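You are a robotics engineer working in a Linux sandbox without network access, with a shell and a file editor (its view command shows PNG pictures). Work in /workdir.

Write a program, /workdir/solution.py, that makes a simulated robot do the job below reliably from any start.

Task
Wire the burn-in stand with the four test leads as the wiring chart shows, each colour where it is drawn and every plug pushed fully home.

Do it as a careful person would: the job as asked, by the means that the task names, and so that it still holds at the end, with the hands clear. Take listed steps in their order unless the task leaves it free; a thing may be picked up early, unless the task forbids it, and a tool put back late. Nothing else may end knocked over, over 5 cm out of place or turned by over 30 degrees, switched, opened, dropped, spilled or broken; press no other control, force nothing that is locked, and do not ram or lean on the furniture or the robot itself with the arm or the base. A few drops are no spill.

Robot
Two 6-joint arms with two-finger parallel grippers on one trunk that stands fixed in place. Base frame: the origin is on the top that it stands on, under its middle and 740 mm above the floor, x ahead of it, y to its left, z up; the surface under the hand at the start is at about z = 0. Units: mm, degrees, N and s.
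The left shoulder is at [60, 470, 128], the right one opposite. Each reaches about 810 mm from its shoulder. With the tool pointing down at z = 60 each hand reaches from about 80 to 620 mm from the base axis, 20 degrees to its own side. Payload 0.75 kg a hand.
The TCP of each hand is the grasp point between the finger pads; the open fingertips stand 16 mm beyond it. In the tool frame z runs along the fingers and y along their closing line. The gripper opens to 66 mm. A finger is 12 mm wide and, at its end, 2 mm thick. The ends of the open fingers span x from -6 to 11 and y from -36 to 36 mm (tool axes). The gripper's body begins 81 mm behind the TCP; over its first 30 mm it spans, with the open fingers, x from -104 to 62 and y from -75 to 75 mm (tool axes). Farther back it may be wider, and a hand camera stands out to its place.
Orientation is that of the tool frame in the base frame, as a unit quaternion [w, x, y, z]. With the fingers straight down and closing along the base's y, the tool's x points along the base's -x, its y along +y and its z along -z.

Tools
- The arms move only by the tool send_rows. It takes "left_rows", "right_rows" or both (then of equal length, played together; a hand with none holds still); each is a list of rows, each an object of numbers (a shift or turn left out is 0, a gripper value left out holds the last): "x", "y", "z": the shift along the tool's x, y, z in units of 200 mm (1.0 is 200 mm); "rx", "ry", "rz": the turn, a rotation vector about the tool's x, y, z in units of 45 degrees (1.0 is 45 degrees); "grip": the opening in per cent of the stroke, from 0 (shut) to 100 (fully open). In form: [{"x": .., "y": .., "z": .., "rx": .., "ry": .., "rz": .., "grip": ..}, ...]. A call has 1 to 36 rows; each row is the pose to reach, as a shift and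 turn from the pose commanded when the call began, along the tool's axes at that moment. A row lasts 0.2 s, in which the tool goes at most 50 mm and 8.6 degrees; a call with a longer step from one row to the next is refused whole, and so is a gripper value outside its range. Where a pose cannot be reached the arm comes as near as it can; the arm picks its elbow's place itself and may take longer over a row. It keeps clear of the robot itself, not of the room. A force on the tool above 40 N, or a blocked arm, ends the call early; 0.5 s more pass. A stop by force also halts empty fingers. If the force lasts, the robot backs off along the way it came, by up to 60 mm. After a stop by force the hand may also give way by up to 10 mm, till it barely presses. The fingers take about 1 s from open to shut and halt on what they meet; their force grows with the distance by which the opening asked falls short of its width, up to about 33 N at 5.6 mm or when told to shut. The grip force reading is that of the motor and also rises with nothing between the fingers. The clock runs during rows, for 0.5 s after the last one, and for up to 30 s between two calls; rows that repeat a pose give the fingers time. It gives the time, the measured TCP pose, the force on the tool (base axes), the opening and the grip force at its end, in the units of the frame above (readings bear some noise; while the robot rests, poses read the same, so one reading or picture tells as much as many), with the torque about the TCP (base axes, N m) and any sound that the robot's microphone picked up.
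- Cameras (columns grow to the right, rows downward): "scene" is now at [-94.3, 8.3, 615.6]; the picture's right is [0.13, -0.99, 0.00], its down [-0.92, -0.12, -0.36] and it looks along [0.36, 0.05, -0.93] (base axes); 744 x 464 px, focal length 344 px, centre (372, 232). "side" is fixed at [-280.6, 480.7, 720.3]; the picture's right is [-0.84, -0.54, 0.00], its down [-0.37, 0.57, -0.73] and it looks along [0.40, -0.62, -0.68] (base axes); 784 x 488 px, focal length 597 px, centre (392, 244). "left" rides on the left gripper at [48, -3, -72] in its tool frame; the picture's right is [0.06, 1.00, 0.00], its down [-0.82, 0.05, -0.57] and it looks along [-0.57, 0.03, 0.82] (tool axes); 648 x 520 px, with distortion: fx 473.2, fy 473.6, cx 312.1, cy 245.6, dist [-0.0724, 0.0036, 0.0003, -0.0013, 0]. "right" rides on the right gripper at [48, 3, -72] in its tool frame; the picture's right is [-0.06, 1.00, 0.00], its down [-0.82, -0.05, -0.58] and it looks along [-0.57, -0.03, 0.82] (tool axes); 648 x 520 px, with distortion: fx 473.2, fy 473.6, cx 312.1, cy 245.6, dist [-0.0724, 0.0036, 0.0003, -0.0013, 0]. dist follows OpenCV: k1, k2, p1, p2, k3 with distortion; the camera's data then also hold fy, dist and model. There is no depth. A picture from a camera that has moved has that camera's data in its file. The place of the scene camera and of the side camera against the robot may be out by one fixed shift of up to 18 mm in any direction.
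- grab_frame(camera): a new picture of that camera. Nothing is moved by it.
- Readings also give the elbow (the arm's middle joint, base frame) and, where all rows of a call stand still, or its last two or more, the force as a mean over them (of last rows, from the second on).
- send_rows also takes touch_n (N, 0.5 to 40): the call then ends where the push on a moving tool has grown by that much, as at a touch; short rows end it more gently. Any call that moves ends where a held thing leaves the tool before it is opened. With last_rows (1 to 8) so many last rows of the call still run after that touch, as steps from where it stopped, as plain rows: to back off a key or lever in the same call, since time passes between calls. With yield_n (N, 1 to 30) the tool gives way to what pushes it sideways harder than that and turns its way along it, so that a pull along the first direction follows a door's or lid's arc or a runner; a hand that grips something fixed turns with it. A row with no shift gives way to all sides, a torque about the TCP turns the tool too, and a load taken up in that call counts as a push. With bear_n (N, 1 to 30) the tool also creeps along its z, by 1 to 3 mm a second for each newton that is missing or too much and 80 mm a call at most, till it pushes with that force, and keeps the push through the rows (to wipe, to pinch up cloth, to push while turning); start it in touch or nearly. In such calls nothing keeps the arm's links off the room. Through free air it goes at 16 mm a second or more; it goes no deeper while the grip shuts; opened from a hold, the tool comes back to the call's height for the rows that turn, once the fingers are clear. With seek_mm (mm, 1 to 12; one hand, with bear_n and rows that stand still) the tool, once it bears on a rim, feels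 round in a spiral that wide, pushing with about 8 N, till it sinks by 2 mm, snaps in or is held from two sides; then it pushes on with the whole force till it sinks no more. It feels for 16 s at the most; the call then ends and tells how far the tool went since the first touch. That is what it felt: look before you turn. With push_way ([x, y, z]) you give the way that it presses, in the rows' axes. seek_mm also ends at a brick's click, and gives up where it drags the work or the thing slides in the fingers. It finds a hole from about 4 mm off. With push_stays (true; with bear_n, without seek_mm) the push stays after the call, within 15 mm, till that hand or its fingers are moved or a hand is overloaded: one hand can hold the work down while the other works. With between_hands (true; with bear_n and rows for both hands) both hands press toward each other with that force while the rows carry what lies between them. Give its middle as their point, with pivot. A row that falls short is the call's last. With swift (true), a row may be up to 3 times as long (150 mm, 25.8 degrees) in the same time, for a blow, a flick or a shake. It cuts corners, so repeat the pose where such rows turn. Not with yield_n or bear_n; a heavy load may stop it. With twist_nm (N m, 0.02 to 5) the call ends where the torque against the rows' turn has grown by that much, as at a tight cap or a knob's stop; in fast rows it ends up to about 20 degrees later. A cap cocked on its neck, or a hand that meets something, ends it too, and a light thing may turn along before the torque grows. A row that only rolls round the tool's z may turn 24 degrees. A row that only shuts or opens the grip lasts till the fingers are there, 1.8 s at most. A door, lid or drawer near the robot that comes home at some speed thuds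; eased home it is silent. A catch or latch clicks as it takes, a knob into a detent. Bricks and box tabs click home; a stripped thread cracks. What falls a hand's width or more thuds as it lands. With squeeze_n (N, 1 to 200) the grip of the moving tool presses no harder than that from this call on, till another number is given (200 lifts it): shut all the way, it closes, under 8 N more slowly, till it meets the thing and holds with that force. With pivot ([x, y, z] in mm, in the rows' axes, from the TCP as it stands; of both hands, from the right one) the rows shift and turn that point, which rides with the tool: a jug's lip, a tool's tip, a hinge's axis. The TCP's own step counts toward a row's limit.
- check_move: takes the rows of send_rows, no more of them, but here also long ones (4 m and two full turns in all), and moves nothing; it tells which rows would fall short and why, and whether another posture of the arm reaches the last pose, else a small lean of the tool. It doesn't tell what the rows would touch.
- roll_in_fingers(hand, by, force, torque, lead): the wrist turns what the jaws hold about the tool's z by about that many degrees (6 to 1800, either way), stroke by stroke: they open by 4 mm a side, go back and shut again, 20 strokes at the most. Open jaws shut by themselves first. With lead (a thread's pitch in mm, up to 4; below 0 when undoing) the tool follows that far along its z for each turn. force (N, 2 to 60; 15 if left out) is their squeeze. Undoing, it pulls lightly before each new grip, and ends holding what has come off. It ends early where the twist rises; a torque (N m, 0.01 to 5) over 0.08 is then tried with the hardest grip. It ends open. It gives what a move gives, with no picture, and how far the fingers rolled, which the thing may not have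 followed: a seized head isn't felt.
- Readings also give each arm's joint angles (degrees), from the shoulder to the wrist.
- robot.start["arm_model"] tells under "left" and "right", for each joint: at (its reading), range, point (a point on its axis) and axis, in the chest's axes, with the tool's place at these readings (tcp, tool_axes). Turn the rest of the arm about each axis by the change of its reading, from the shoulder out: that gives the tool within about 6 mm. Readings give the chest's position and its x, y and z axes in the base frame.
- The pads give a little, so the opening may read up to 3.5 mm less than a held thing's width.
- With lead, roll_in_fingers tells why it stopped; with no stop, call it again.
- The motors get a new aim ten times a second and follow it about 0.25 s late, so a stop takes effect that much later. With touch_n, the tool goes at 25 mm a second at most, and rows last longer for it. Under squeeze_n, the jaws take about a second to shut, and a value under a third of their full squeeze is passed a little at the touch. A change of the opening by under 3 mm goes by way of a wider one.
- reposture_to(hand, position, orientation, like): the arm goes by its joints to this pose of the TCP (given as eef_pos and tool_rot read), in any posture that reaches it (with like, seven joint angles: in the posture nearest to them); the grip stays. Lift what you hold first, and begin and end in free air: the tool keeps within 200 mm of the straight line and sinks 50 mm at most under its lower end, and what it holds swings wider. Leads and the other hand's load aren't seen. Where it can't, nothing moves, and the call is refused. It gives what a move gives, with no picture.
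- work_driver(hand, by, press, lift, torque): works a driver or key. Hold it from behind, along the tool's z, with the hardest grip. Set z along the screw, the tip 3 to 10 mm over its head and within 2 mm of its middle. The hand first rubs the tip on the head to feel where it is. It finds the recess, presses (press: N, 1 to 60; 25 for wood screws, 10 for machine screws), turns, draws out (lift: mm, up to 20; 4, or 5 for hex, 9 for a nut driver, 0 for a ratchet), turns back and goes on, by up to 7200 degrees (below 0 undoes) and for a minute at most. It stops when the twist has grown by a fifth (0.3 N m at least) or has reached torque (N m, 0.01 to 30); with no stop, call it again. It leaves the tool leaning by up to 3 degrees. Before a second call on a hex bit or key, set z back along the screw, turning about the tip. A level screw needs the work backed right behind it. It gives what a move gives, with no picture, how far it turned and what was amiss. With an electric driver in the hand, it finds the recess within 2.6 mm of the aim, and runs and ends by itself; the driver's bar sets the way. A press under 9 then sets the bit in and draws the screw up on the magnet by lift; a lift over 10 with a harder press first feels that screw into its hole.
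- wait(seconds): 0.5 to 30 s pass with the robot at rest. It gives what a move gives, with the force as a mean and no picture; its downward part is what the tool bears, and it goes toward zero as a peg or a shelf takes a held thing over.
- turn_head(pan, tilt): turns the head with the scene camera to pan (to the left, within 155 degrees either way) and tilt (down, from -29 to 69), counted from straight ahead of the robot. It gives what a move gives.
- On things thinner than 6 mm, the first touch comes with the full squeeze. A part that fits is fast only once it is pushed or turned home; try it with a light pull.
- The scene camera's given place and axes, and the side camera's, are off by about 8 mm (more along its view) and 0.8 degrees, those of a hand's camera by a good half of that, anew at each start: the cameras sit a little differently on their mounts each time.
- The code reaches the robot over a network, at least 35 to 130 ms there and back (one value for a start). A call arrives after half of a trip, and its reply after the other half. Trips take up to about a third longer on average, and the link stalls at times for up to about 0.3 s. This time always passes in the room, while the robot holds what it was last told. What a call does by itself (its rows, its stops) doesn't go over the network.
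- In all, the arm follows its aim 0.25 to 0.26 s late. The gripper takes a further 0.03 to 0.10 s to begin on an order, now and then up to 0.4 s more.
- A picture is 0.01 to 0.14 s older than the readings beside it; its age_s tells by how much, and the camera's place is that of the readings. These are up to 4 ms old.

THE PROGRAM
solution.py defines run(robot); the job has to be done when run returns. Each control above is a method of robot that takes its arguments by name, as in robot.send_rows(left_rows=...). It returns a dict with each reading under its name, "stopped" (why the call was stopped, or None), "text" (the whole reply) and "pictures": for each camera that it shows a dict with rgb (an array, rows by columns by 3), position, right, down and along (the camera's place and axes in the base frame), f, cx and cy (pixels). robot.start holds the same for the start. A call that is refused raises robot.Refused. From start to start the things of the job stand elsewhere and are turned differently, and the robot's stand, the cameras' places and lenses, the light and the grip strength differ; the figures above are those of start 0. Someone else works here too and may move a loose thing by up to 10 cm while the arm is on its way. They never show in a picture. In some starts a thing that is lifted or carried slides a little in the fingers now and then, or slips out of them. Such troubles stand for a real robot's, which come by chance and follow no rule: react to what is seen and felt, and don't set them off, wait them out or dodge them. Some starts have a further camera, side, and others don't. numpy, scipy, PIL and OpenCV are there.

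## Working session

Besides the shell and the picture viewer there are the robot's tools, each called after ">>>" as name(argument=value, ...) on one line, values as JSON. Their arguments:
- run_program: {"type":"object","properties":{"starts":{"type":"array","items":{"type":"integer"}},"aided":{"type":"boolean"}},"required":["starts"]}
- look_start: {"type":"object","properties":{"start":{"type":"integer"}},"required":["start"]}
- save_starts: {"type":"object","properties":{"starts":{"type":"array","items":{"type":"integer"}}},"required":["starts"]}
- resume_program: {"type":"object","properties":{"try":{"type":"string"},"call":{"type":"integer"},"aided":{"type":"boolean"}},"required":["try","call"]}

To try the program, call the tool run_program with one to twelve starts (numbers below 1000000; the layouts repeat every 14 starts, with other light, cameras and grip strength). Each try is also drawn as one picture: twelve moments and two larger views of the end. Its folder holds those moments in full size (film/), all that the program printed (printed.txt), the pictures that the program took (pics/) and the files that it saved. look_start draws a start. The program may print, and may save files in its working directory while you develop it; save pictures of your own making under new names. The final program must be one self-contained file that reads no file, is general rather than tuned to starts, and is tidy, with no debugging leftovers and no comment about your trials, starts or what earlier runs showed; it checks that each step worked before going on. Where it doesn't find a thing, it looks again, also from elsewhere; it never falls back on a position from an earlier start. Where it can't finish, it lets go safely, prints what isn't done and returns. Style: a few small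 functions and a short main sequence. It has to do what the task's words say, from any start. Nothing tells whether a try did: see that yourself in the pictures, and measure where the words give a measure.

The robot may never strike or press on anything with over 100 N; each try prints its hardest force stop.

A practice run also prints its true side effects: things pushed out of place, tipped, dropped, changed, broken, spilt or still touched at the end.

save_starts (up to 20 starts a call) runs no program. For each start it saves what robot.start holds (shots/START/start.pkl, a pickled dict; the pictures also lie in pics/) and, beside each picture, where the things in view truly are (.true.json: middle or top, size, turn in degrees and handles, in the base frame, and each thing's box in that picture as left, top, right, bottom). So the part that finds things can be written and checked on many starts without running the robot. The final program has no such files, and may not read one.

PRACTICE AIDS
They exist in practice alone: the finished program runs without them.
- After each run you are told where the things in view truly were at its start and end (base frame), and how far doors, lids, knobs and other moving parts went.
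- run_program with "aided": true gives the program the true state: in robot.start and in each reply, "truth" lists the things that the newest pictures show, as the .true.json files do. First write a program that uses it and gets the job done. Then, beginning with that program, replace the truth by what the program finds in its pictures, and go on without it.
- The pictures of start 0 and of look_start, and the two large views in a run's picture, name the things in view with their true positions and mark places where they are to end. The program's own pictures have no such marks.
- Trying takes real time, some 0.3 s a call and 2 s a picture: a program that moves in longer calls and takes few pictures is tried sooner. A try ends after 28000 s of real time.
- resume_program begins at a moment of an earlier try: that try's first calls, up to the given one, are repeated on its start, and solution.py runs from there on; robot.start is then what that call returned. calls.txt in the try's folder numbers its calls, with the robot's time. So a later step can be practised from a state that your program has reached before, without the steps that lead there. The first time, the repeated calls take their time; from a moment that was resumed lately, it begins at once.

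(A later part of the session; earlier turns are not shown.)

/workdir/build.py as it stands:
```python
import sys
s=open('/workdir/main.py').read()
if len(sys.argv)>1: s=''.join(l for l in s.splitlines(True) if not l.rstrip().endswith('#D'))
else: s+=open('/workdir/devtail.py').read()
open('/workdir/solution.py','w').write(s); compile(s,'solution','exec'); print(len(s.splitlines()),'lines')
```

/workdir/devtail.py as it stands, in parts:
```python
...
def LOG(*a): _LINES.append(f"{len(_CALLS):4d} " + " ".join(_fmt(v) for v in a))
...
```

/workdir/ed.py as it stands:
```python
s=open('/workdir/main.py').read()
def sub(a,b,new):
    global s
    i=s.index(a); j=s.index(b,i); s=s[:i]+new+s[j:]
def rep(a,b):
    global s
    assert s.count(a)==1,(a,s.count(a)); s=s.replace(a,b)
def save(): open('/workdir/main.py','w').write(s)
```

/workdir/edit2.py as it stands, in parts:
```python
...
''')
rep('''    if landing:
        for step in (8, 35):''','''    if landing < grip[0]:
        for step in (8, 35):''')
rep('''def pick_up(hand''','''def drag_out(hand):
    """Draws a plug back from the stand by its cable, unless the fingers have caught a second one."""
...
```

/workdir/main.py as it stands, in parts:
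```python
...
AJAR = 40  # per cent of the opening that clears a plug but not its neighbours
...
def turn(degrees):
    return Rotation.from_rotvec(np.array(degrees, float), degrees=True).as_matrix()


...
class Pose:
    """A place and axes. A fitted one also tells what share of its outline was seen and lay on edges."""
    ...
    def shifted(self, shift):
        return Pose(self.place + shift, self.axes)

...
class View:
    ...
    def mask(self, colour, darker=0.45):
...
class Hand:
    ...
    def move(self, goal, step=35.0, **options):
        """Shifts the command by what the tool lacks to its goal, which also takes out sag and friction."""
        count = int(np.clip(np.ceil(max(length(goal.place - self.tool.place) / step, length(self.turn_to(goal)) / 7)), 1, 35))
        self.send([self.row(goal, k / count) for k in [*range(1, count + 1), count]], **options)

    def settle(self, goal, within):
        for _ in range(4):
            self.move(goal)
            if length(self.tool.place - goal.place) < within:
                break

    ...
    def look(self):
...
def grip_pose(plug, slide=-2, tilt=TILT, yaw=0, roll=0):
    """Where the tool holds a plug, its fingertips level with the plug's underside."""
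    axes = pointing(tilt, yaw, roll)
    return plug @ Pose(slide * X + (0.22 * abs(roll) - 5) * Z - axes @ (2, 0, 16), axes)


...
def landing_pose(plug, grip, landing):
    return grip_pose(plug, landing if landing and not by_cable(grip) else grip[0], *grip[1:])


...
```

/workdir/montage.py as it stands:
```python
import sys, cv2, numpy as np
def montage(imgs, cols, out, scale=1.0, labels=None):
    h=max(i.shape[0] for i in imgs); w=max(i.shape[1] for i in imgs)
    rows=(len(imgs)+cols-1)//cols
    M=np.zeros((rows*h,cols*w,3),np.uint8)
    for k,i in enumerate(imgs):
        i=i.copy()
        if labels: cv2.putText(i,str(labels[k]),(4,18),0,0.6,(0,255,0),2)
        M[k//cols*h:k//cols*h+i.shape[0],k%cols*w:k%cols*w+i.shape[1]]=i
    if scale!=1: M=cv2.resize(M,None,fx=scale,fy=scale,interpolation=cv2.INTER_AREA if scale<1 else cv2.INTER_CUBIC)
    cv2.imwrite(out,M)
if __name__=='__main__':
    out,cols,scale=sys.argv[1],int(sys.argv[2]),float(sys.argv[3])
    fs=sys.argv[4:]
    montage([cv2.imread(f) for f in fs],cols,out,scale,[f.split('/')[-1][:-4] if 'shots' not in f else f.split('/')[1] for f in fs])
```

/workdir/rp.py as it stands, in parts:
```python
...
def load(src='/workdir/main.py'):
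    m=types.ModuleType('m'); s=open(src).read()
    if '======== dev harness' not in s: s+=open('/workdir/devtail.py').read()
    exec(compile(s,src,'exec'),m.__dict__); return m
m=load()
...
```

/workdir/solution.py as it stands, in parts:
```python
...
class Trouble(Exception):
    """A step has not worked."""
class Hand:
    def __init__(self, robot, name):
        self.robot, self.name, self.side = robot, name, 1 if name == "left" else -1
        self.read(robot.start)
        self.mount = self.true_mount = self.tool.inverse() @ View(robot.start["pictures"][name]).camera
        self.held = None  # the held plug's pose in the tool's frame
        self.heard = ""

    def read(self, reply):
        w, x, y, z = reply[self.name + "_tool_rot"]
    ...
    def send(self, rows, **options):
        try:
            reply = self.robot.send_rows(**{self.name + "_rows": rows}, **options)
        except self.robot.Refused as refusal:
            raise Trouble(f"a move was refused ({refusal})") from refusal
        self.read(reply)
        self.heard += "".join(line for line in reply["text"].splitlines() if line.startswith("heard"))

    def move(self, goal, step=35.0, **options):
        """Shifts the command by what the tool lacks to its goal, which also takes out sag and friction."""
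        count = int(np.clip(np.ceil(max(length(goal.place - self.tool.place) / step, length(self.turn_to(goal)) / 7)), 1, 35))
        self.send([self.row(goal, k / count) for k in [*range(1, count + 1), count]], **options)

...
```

```bash
cd /workdir && cat > t54.py <<'E'
from rp import *
out=pickle.load(open('cl.pkl','rb')); L=m.LANDINGS
def at(mask,xs,ys): return np.mean([mask[y+45,x+110] for x in xs for y in ys])
ims=[];n=0
for run,k,colour,landing,masks,rgb in out:
    every=np.max(list(masks.values()),0); others=np.max([masks[c] for c in masks if c!=colour],0)
    old={l:L[l]+at(every,range(l-9,l+10,2),[s*y for s in(1,-1) for y in (10,12,14,16,18)])+at(others,range(l-9,l+10,2),range(-8,9,2)) for l in L}
    new={l:old[l]+0.6*at(others,range(l-17,l+18,2),range(-24,25,2)) for l in L}
    a,b=min(old,key=old.get),min(new,key=new.get); n+=a!=0
    if a!=b:
        im=cv2.resize(rgb[:,:,::-1],None,fx=2,fy=2)
        for l,c in ((a,(0,0,255)),(b,(0,200,0))):
            for s in (1,-1): cv2.rectangle(im,(2*(l+110-6),2*(45+s*13)),(2*(l+110+6),2*(45+s*16)),c,1)
        cv2.putText(im,f'{run[:3]}/{run[9:]} {k} {landing} {a}>{b}',(2,14),0,.45,(0,0,0),1); ims.append(im)
print(len(out),n,len(ims))
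montage(ims,4,'v/a.png')
E
python3 t54.py
```

```text
271 24 12
```

View /workdir/v/a.png

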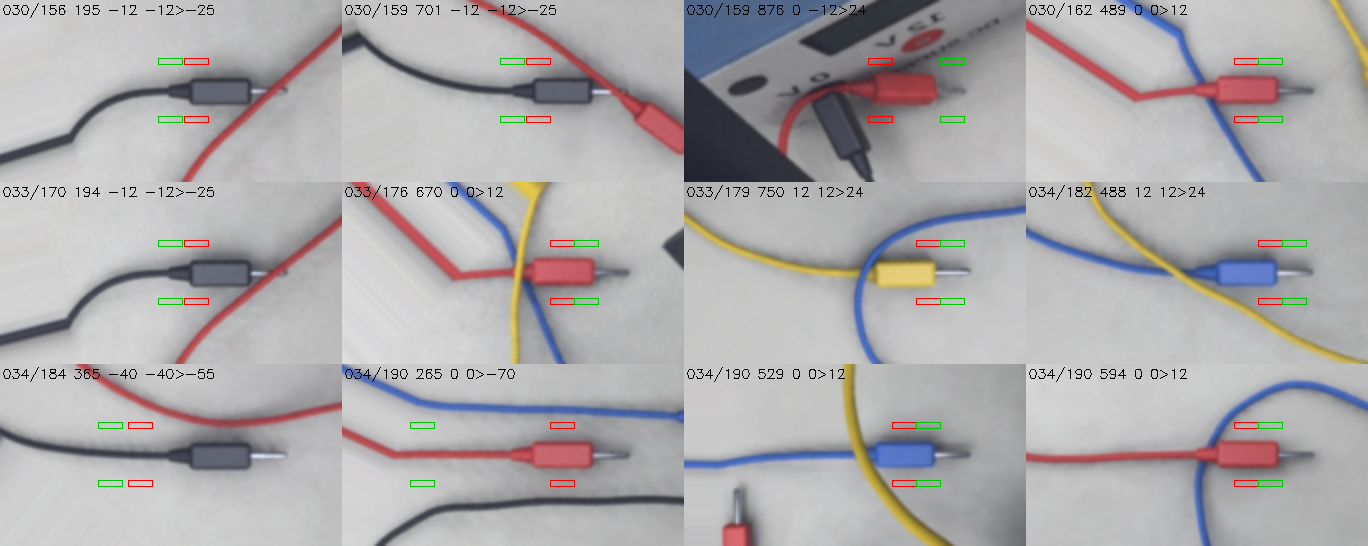

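```bash
cd /workdir && cat > t55.py <<'E'
from rp import *
out=pickle.load(open('cl.pkl','rb')); L=m.LANDINGS
def at(mask,xs,ys): return np.mean([mask[y+45,x+110] for x in xs for y in ys])
ims=[];n=0
for run,k,colour,landing,masks,rgb in out:
    every=np.max(list(masks.values()),0); others=np.max([masks[c] for c in masks if c!=colour],0)
    old={l:L[l]+at(every,range(l-9,l+10,2),[s*y for s in(1,-1) for y in (10,12,14,16,18)])+at(others,range(l-9,l+10,2),range(-8,9,2)) for l in L}
    new={l:old[l]+0.6*at(others,range(l-17,l+18,2),range(-24,25,2)) for l in L}
    a,b=min(old,key=old.get),min(new,key=new.get); n+=a!=0
    if a and a==b:
        im=cv2.resize(rgb[:,:,::-1],None,fx=2,fy=2)
        for l,c in ((a,(0,0,255)),(b,(0,200,0))):
            for s in (1,-1): cv2.rectangle(im,(2*(l+110-6),2*(45+s*13)),(2*(l+110+6),2*(45+s*16)),c,1)
        cv2.putText(im,f'{run[:3]}/{run[9:]} {k} {landing} {a}>{b}',(2,14),0,.45,(0,0,0),1); ims.append(im)
        if k==384: print({l:round(v,3) for l,v in new.items()})
montage(ims,4,'v/a.png')
E
python3 t55.py
```

```text
{0: np.float32(0.118), 12: np.float32(0.027), 24: np.float32(0.03), -12: np.float32(0.259), -25: np.float32(0.143), -40: np.float32(0.04), -55: np.float32(0.065), -70: np.float32(0.124)}
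```

View /workdir/v/a.png

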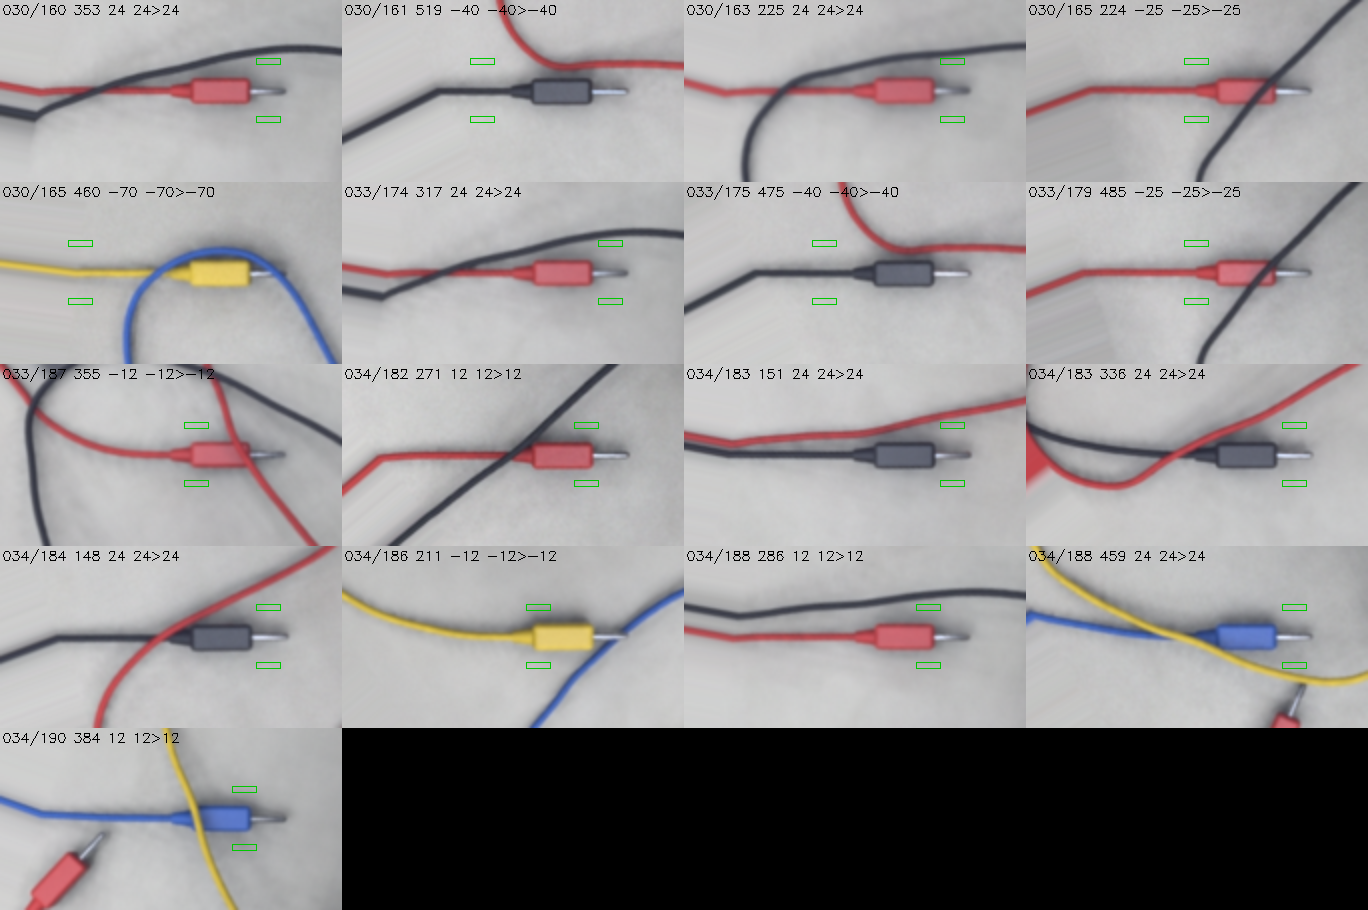

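```bash
cd /workdir && cat mkexp.py; cat e8.py; cat devtail.py; sed -n 378,412p runs/034_start190/calls.txt; python3 - <<'E'
import pickle,numpy as np
np.set_printoptions(precision=1,suppress=True)
s,c=pickle.load(open('/workdir/runs/034_start190/calls.pkl','rb'))
for n in range(394,416):
    name,kw,r=c[n-1]
    if name=='send_rows': print(n,len(kw['right_rows']),{k:round(v,3) for k,v in kw['right_rows'][-1].items()},{k:v for k,v in kw.items() if k!='right_rows'},r['right_eef_pos'],r['right_contact_force'],r['right_gripper_width'],(r['stopped'] or '')[:60])
E
```

```text
"""mkexp.py RUN N EXPFILE : solution.py = main.py + devtail + EXPFILE; state of the replayed run at call N is injected as STATE"""
import sys, pickle, inspect, types, numpy as np
import rp
run,N,f=sys.argv[1],int(sys.argv[2]),sys.argv[3]
S=rp.Session(run); mod=rp.load(S.dir+'/solution.py'); st={'n':0}; state={}
def flat(v):
    if isinstance(v,mod.Pose): return ('Pose',v.place.tolist(),v.axes.tolist())
    if isinstance(v,mod.Hand): return ('Hand',v.name,flat(v.mount),flat(v.true_mount),flat(v.held))
    if isinstance(v,mod.Socket): return ('Socket',v.colour,v.lead,flat(v.pose),v.filled_by and v.filled_by.name)
    if isinstance(v,mod.Bench): return ('Bench',flat(v.sockets),{c:flat(p) for c,p in v.plugs.items()})
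    if isinstance(v,list): return [flat(x) for x in v]
    if isinstance(v,(str,int,float)): return v
    if isinstance(v,np.floating): return float(v)
class Bot:
    start=S.start; replay=True
    class Refused(Exception): pass
    def __getattr__(b,name):
        def call(**kw):
            st['n']+=1
            if st['n']>N:
                for fr in inspect.stack()[::-1]:
                    if fr.frame.f_globals is mod.__dict__:
                        for k,v in fr.frame.f_locals.items():
                            if k in('hand','hands','socket','bench','disc','plug'): state[k]=flat(v)
                raise rp.Done()
            return S.reply(st['n'])
        return call
try: mod.run(Bot())
except rp.Done: pass
src=open('main.py').read()+f'''
STATE={state!r}
def unflat(v,robot,cache={{}}):
    if isinstance(v,list): return [unflat(x,robot) for x in v]
    if not isinstance(v,tuple): return v
    if v[0]=="Pose": return Pose(v[1],np.array(v[2]))
    if v[0]=="Socket":
        s=Socket(v[1],v[2],unflat(v[3],robot)); s.filled_by=cache.get(v[4]); return s
    if v[0]=="Bench":
        b=Bench(unflat(v[1],robot)); b.plugs={{c:unflat(p,robot) for c,p in v[2].items()}}; return b
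    if v[1] not in cache:
        h=Hand.__new__(Hand); h.robot,h.name,h.side=robot,v[1],1 if v[1]=="left" else -1
        h.mount,h.true_mount=unflat(v[2],robot),unflat(v[3],robot); h.held=unflat(v[4],robot); h.heard=""; h.read(robot.start); cache[v[1]]=h
    return cache[v[1]]
def run(robot):
    import types
    experiment(robot,types.SimpleNamespace(**{{k:unflat(v,robot) for k,v in STATE.items()}}))
'''+open(f).read()+open('devtail.py').read()
compile(src,'s','exec'); open('solution.py','w').write(src); print('ok',list(state), S.calls[N-1][0])

def experiment(robot, s):
    hands, bench = s.hands, s.bench
    for socket in bench.sockets: socket.home = bool(socket.filled_by)
    for _ in range(3):
        wire(hands, bench)
        if check_all(hands, bench):
            break


# ======== dev harness
import pickle as _pk, traceback as _tb, re as _re
_LINES, _CALLS, _LIMIT = [], [], 1500
def _fmt(a):
    if isinstance(a, np.ndarray): return "[" + " ".join(f"{v:.1f}" for v in a.ravel()) + "]"
    if isinstance(a, (float, np.floating)): return f"{a:.2f}"
    if isinstance(a, dict): return "{" + ", ".join(f"{k}: {_fmt(v)}" for k, v in a.items()) + "}"
    if isinstance(a, (list, tuple)): return "(" + " ".join(_fmt(v) for v in a) + ")"
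    return str(a)
def LOG(*a): _LINES.append(f"{len(_CALLS):4d} " + " ".join(_fmt(v) for v in a))
def DRAW(view, outline, pose): pass
def SEEN(view, hand): pass
class _Rec:
    def __init__(s, robot): s._r = robot; s.start = robot.start; s.Refused = robot.Refused
    def __getattr__(s, name):
        def call(**kw):
            if _CALLS and max(c[2].get("clock", 0) for c in _CALLS[-4:]) > _LIMIT: raise SystemError("dev time limit")
            try: r = getattr(s._r, name)(**kw)
            except s._r.Refused as e:
                _CALLS.append((name, kw, {"refused": str(e)})); LOG("REFUSED", name, str(e)[:200]); raise
            keep = dict(r); keep["pictures"] = {c: {k: v for k, v in p.items() if k != "rgb"} for c, p in r.get("pictures", {}).items()}
            _CALLS.append((name, kw, keep))
            if name == "send_rows":
                h = "left" if "left_rows" in kw else "right"
                heard = [l for l in r["text"].split("\n") if l.startswith("heard")]
                if heard or "bear_n" in kw or (r["stopped"] and "touch_n" not in kw):
                    LOG("  .", {k: v for k, v in kw.items() if k in ("bear_n", "seek_mm")}, np.array(r[h + "_eef_pos"]), "F", np.array(r[h + "_contact_force"]), r[h + "_gripper_width"], heard, r["stopped"] or "")
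            return r
        return call
_run = run
def run(robot):
    try: _run(_Rec(robot))
    except Exception: _LINES.append(_tb.format_exc()); print("CRASH", _tb.format_exc()[-300:])
    finally:
        if getattr(robot, "replay", False) is not True:
            open("log.txt", "w").write("\n".join(_LINES) + "\n"); _pk.dump((robot.start, _CALLS), open("calls.pkl", "wb"))
378 431.5 s grab_frame
379 432.6 s send_rows
380 434.8 s send_rows
381 435.8 s send_rows
382 435.9 s grab_frame
383 436.2 s check_move
384 436.3 s check_move
385 436.4 s check_move
386 436.5 s check_move
387 438.9 s send_rows
388 439.9 s send_rows
389 440.0 s grab_frame
390 441.5 s send_rows
391 441.6 s check_move
392 441.7 s check_move
393 442.9 s send_rows
394 443.9 s send_rows
395 444.0 s grab_frame
396 445.1 s send_rows
397 446.1 s send_rows
398 447.1 s send_rows
399 448.1 s send_rows
400 450.2 s send_rows
401 452.2 s send_rows
402 453.3 s send_rows
403 454.5 s send_rows
404 455.5 s send_rows
405 456.9 s send_rows
406 459.1 s send_rows
407 460.1 s send_rows
408 461.5 s send_rows
409 461.6 s grab_frame
410 463.5 s send_rows
411 464.7 s send_rows
412 466.6 s send_rows
394 2 {'x': 0.01, 'y': -0.003, 'z': 0.018, 'rx': -0.003, 'ry': -0.004, 'rz': -0.013} {} [186.3, -17.7, 38.8] [-0.1, 0.5, 1.6] 26.0 
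396 2 {'x': -0.08, 'y': -0.009, 'z': 0.076, 'rx': -0.001, 'ry': 0.001, 'rz': -0.009} {} [202.3, -26.5, 27.5] [0.7, 1.5, 1.6] 26.0 
397 2 {'x': -0.015, 'y': 0.004, 'z': -0.01, 'rx': -0.003, 'ry': 0.002, 'rz': 0.013} {} [203.4, -27.3, 27.0] [0.7, 3.4, 0.7] 26.0 
398 2 {'x': -0.01, 'y': 0.006, 'z': -0.015, 'rx': -0.007, 'ry': 0.003, 'rz': 0.008} {} [203.8, -27.8, 27.2] [-0.6, 0.8, 0.4] 26.0 
399 2 {'x': -0.007, 'y': 0.007, 'z': -0.015, 'rx': -0.01, 'ry': 0.001, 'rz': 0.006} {} [204.2, -27.5, 28.0] [1.0, 4.7, -0.3] 26.0 
400 8 {'x': 0.037, 'y': 0.006, 'z': 0.096, 'rx': -0.004, 'ry': -0.001, 'rz': -0.003} {'touch_n': 4} [205.4, -24.0, 24.0] [0.3, 0.7, 0.8] 26.2 stopped in row 7 (right hand): the force on the tool changed
401 7 {'x': 0.029, 'y': -0.014, 'z': 0.077, 'rx': 0.018, 'ry': -0.002, 'rz': -0.009} {'touch_n': 6} [205.9, -24.9, 17.6] [-0.3, 0.3, 3.4] 26.0 
402 2 {'x': -0.005, 'y': 0.0, 'z': -0.014, 'rx': 0.0, 'ry': 0.0, 'rz': 0.0} {} [205.9, -25.1, 17.4] [-0.1, 0.8, 2.2] 26.0 
403 3 {'x': 0.069, 'y': -0.009, 'z': -0.026, 'rx': 0.012, 'ry': -0.004, 'rz': -0.013} {} [197.0, -25.2, 18.0] [1.7, -0.6, 2.5] 26.6 
404 2 {'x': 0.03, 'y': 0.007, 'z': -0.012, 'rx': 0.002, 'ry': 0.006, 'rz': -0.004} {} [193.7, -22.4, 18.1] [1.6, -3.1, 1.8] 26.7 
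405 2 {'grip': 0} {} [193.7, -21.4, 18.5] [0.5, -6.6, 2.7] 12.5 
406 2 {'grip': 40} {} [195.3, -18.3, 23.6] [0.1, 1.7, -0.1] 26.0 
407 2 {'x': -0.007, 'y': 0.0, 'z': -0.019, 'rx': 0.0, 'ry': 0.0, 'rz': 0.0} {} [190.8, -19.0, 22.5] [1.4, -0.3, 1.2] 26.3 
408 2 {'grip': 0} {} [192.7, -20.4, 22.3] [2.5, 0.8, 3.5] 12.2 
410 2 {'grip': 40} {} [193.3, -20.5, 22.6] [0.6, 0.4, 0.5] 26.2 
411 3 {'x': 0.031, 'y': -0.001, 'z': 0.029, 'rx': 0.0, 'ry': 0.0, 'rz': 0.0} {} [189.2, -18.8, 17.2] [1.4, 1.5, 3.6] 26.7 
412 2 {'grip': 0} {} [194.0, -19.9, 16.4] [4.1, 2.2, 4.5] 12.3 
414 5 {'x': 0.052, 'y': -0.001, 'z': -0.074, 'rx': 0.0, 'ry': 0.0, 'rz': 0.0} {'touch_n': 14} [188.4, -17.3, 22.2] [6.4, 1.9, 1.7] 12.3 
415 12 {'x': -0.101, 'y': 0.0, 'z': -0.256, 'rx': 0.0, 'ry': 0.0, 'rz': 0.0} {'touch_n': 14} [184.2, -18.6, 64.2] [5.5, 5.6, -4.1] 13.2 
```

```bash
cd /workdir && cat > e10.py <<'E'

def experiment(robot, s):
    hand, bench = s.hand, s.bench
    plug = Pose((196.9, -23.7, 4.8), turn(-20 * Z))
    grip, landing = (-2, 21, 0, 0), 12
    goal, start = grip_pose(plug, *grip), landing_pose(plug, grip, landing)
    hand.settle(start.shifted(15 * Z), 2.5)
    hand.look()
    for force in (4, 6):
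        hand.move(start.shifted(-8 * Z), 3, touch_n=force)
        LOG("down", hand.tool.place - start.place, hand.force)
        hand.look()
        if hand.tool.place[2] < start.place[2] + 3.5:
            break
    hand.move(hand.tool.shifted(3 * Z))
    for step in (8, 35):
        hand.move(Pose([*goal.place[:2], hand.tool.place[2]], goal.axes), step)
        LOG("slid", hand.tool.place - goal.place, hand.force)
        hand.look()
    hand.grip(0)
    LOG(hand.opening)
    hand.look()
    hand.grip(AJAR)
    hand.look()
    hand.move(hand.tool.shifted(35 * Z), 4, touch_n=6)
    hand.look()
E
export OMP_NUM_THREADS=1 OPENBLAS_NUM_THREADS=1; time python3 mkexp.py 034_start190 395 e10.py
```

```text
ok ['hands', 'hand', 'bench', 'socket', 'plug'] grab_frame
real	0m14.424s
user	0m13.819s
sys	0m0.616s
```

>>> resume_program(try="034_start190", call=395, aided=true)

```text
start 190: the program ran to its end; ended at 467 s after 20 calls; force stops 0; side effects: none; picture: runs/038_start190/film.png
truly, at the start (base frame, mm): black test lead middle [101.0, 299.0, 3.0]; black plug middle [218.0, 356.0, 7.0], turned -80.0 degrees; black plug middle [231.0, 287.0, 7.0], turned -80.0 degrees; red test lead middle [27.0, 108.0, 4.0]; red plug middle [156.0, 88.0, 7.0], turned -114.0 degrees; red plug middle [127.0, 24.0, 7.0], turned -115.0 degrees; blue test lead middle [93.0, 50.0, 3.0]; blue plug middle [223.0, 38.0, 7.0], turned -111.0 degrees; blue plug middle [198.0, -27.0, 7.0], turned -111.0 degrees; yellow test lead middle [45.0, -116.0, 3.0]; yellow plug middle [168.0, -157.0, 7.0], turned -124.0 degrees; yellow plug middle [129.0, -215.0, 7.0], turned -124.0 degrees; wiring chart middle [523.0, 89.0, 133.0], turned -92.0 degrees
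truly, at the end (base frame, mm): black test lead middle [162.0, 174.0, 18.0]; black plug middle [279.0, 250.0, 38.0], turned -90.0 degrees; black plug middle [279.0, 78.0, 38.0], turned -90.0 degrees; red test lead middle [126.0, 203.0, 12.0]; red plug middle [279.0, 300.0, 38.0], turned -90.0 degrees; red plug middle [131.0, 29.0, 7.0], turned -158.0 degrees; blue test lead middle [91.0, 51.0, 3.0]; blue plug middle [223.0, 38.0, 7.0], turned -111.0 degrees; blue plug middle [192.0, -32.0, 7.0], turned -113.0 degrees; yellow test lead middle [179.0, -115.0, 21.0]; yellow plug middle [279.0, 22.0, 38.0], turned -89.0 degrees; yellow plug middle [279.0, -250.0, 38.0], turned -90.0 degrees; wiring chart middle [523.0, 89.0, 133.0], turned -92.0 degrees
```

```bash
cd /workdir && cat runs/038_start190/log.txt; cat > last.py <<'E'
import sys,glob,cv2
from montage import montage
run,k,cols=sys.argv[1],int(sys.argv[2]),int(sys.argv[3])
fs=sorted(glob.glob(f'runs/{run}/pics/*.png'),key=lambda f:int(f.split('/')[-1].split('_')[0]))[-k:]
montage([cv2.convertScaleAbs(cv2.imread(f)[::-1,::-1][200:480,170:490],alpha=1.5) for f in fs],cols,'v/a.png',1,[f.split('/')[-1][:3] for f in fs])
E
python3 last.py 038_start190 8 4
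```

```text
   6 down [1.9 4.3 7.5] [0.9 0.1 1.5]
   8 down [1.2 4.1 2.8] [-0.4 -0.4 4.1]
  11 slid [6.7 -4.3 3.9] [2.2 -1.5 2.5]
  13 slid [2.4 -0.7 3.7] [2.8 0.2 3.0]
  15 13.60
```

View /workdir/v/a.png

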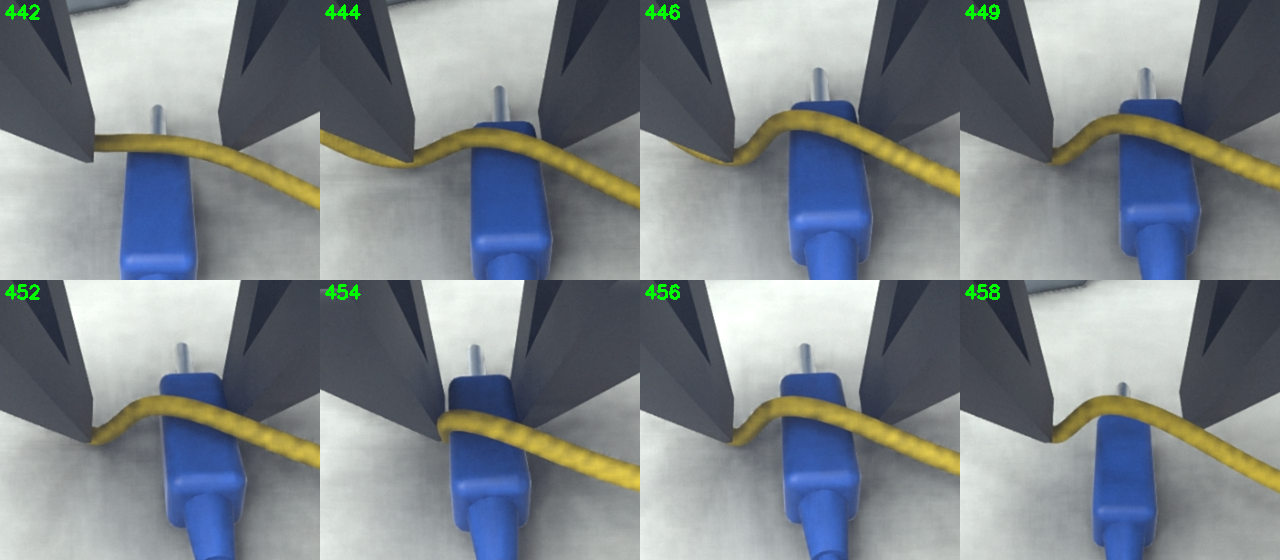

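```bash
cd /workdir && sed -i 's/^    hand.settle(start.shifted(15 \* Z), 2.5)/    hand.settle(start.shifted(40 * Z), 4)\n    hand.settle(start.shifted(15 * Z), 2.5)/' e10.py && OMP_NUM_THREADS=1 OPENBLAS_NUM_THREADS=1 python3 mkexp.py 034_start190 395 e10.py
```

```text
ok ['hands', 'hand', 'bench', 'socket', 'plug'] grab_frame
```

>>> resume_program(try="034_start190", call=395, aided=true)

```text
start 190: the program ran to its end; ended at 461 s after 19 calls; force stops 0; side effects: none; picture: runs/039_start190/film.png
truly, at the start (base frame, mm): black test lead middle [101.0, 299.0, 3.0]; black plug middle [218.0, 356.0, 7.0], turned -80.0 degrees; black plug middle [231.0, 287.0, 7.0], turned -80.0 degrees; red test lead middle [27.0, 108.0, 4.0]; red plug middle [156.0, 88.0, 7.0], turned -114.0 degrees; red plug middle [127.0, 24.0, 7.0], turned -115.0 degrees; blue test lead middle [93.0, 50.0, 3.0]; blue plug middle [223.0, 38.0, 7.0], turned -111.0 degrees; blue plug middle [198.0, -27.0, 7.0], turned -111.0 degrees; yellow test lead middle [45.0, -116.0, 3.0]; yellow plug middle [168.0, -157.0, 7.0], turned -124.0 degrees; yellow plug middle [129.0, -215.0, 7.0], turned -124.0 degrees; wiring chart middle [523.0, 89.0, 133.0], turned -92.0 degrees
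truly, at the end (base frame, mm): black test lead middle [162.0, 174.0, 18.0]; black plug middle [279.0, 250.0, 38.0], turned -90.0 degrees; black plug middle [279.0, 78.0, 38.0], turned -90.0 degrees; red test lead middle [126.0, 203.0, 12.0]; red plug middle [279.0, 300.0, 38.0], turned -90.0 degrees; red plug middle [131.0, 29.0, 7.0], turned -158.0 degrees; blue test lead middle [92.0, 50.0, 3.0]; blue plug middle [223.0, 38.0, 7.0], turned -111.0 degrees; blue plug middle [195.0, -27.0, 7.0], turned -110.0 degrees; yellow test lead middle [178.0, -114.0, 17.0]; yellow plug middle [279.0, 22.0, 38.0], turned -90.0 degrees; yellow plug middle [279.0, -250.0, 38.0], turned -90.0 degrees; wiring chart middle [523.0, 89.0, 133.0], turned -92.0 degrees
```

```bash
cd /workdir && R=$(ls runs | tail -1) && cat runs/$R/log.txt && python3 last.py $R 8 4
```

```text
   7 down [2.2 4.1 0.7] [-0.7 -0.6 0.3]
  10 slid [6.4 -0.5 0.8] [1.8 3.3 -0.4]
  12 slid [2.9 -0.6 0.7] [2.8 2.9 -0.2]
  14 12.00
```

View /workdir/v/a.png

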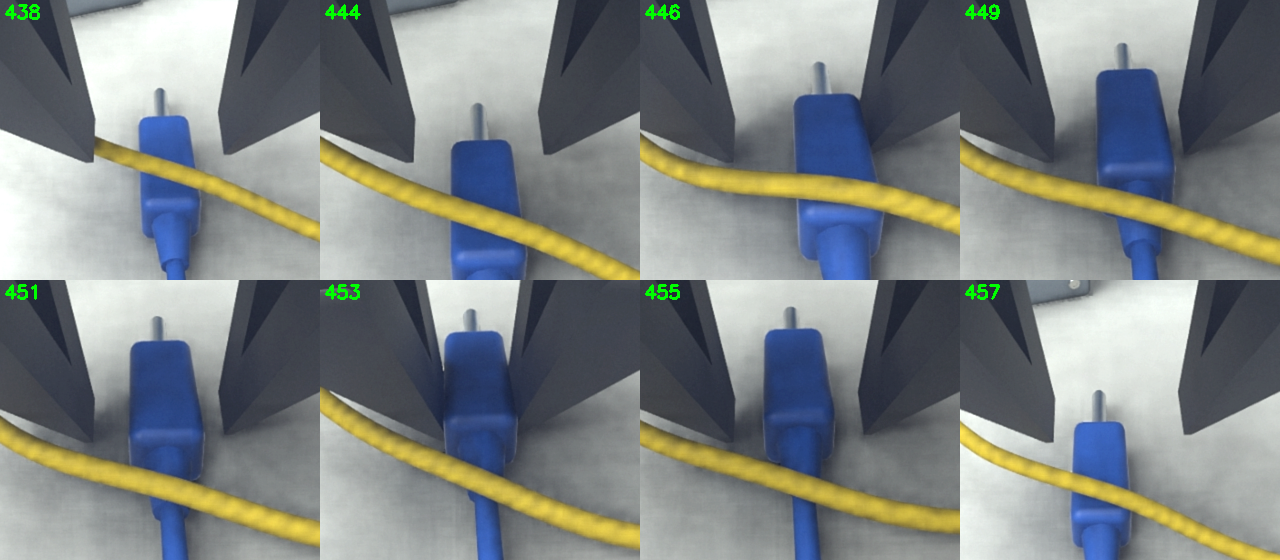

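```bash
cd /workdir && cat > t56.py <<'E'
import pickle,glob,re,collections
C=collections.Counter()
for f in sorted(glob.glob('runs/02[89]*/calls.pkl')+glob.glob('runs/03[0-4]*/calls.pkl')):
    s,c=pickle.load(open(f,'rb'))
    for name,kw,r in c:
        if name=='send_rows' and r.get('stopped') and 'touch_n' not in kw and 'bear_n' not in kw:
            C[(f[5:17],re.sub(r'[\d.]+','N',r['stopped'])[25:100].replace('left','').replace('right',''))]+=1
for k,v in C.items(): print(v,k)
E
python3 t56.py
```

```text
1 ('028_start153', 'and): the arm was blocked; the commanded pose is now the measured one')
1 ('033_start179', 'and): the held thing  the tool; the commanded pose is now the measured ')
12 ('034_start190', 'and): the force on the tool passed its limit at N N (the readings are from ')
1 ('034_start190', 'and): the arm was blocked; the commanded pose is now the measured one')
```

```bash
cd /workdir && cat > edit9.py <<'E'
from ed import *
rep('''    hand.settle(start.shifted(15 * Z), 2.5)
''','''    if landing:
        hand.settle(start.shifted(40 * Z), 4)  # a cable may hang well above the table
    hand.settle(start.shifted(15 * Z), 2.5)
''')
rep('''        self.heard = ""

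    def read''','''        self.heard, self.overloads = "", 0

    def read''')
rep('''if line.startswith("heard"))
''','''if line.startswith("heard"))
        if "passed its limit" in (self.stopped or ""):
            self.overloads += 1
            if self.overloads > 2:
                raise Trouble(f"something keeps holding the {self.name} hand back")
''')
save()
E
python3 edit9.py && sed -i 's/h.heard=""; h.read/h.heard=""; h.overloads=0; h.read/' mkexp.py && python3 build.py final && python3 - <<'E'
import pickle,glob,re,collections
C=collections.Counter()
for f in sorted(glob.glob('/workdir/runs/03[0-4]*/calls.pkl')):
    s,c=pickle.load(open(f,'rb'))
    for name,kw,r in c:
        if name=='send_rows' and r.get('stopped'):
            C[(tuple(k for k in kw if 'rows' not in k), 'passed its limit' in r['stopped'])]+=1
print(C)
E
python3 - <<'E'
import ast
s=open('/workdir/solution.py').read(); t=ast.parse(s)
names=[n.id for n in ast.walk(t) if isinstance(n,ast.Name) and isinstance(n.ctx,ast.Load)]+[n.attr for n in ast.walk(t) if isinstance(n,ast.Attribute) and isinstance(n.ctx,ast.Load)]
defs=[n.name for n in ast.walk(t) if isinstance(n,(ast.FunctionDef,ast.ClassDef))]+[n.id for n in ast.walk(t) if isinstance(n,ast.Name) and isinstance(n.ctx,ast.Store)]+[n.attr for n in ast.walk(t) if isinstance(n,ast.Attribute) and isinstance(n.ctx,ast.Store)]
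print('unused:',sorted({d for d in defs if d not in names}))
print('longest line',max(map(len,s.splitlines())))
E
```

```text
1090 lines
Counter({(('touch_n',), False): 292, (('bear_n', 'seek_mm', 'push_way'), False): 243, ((), True): 12, ((), False): 2, (('touch_n',), True): 1})
unused: ['_', '__init__', '__matmul__', 'run']
longest line 156
```

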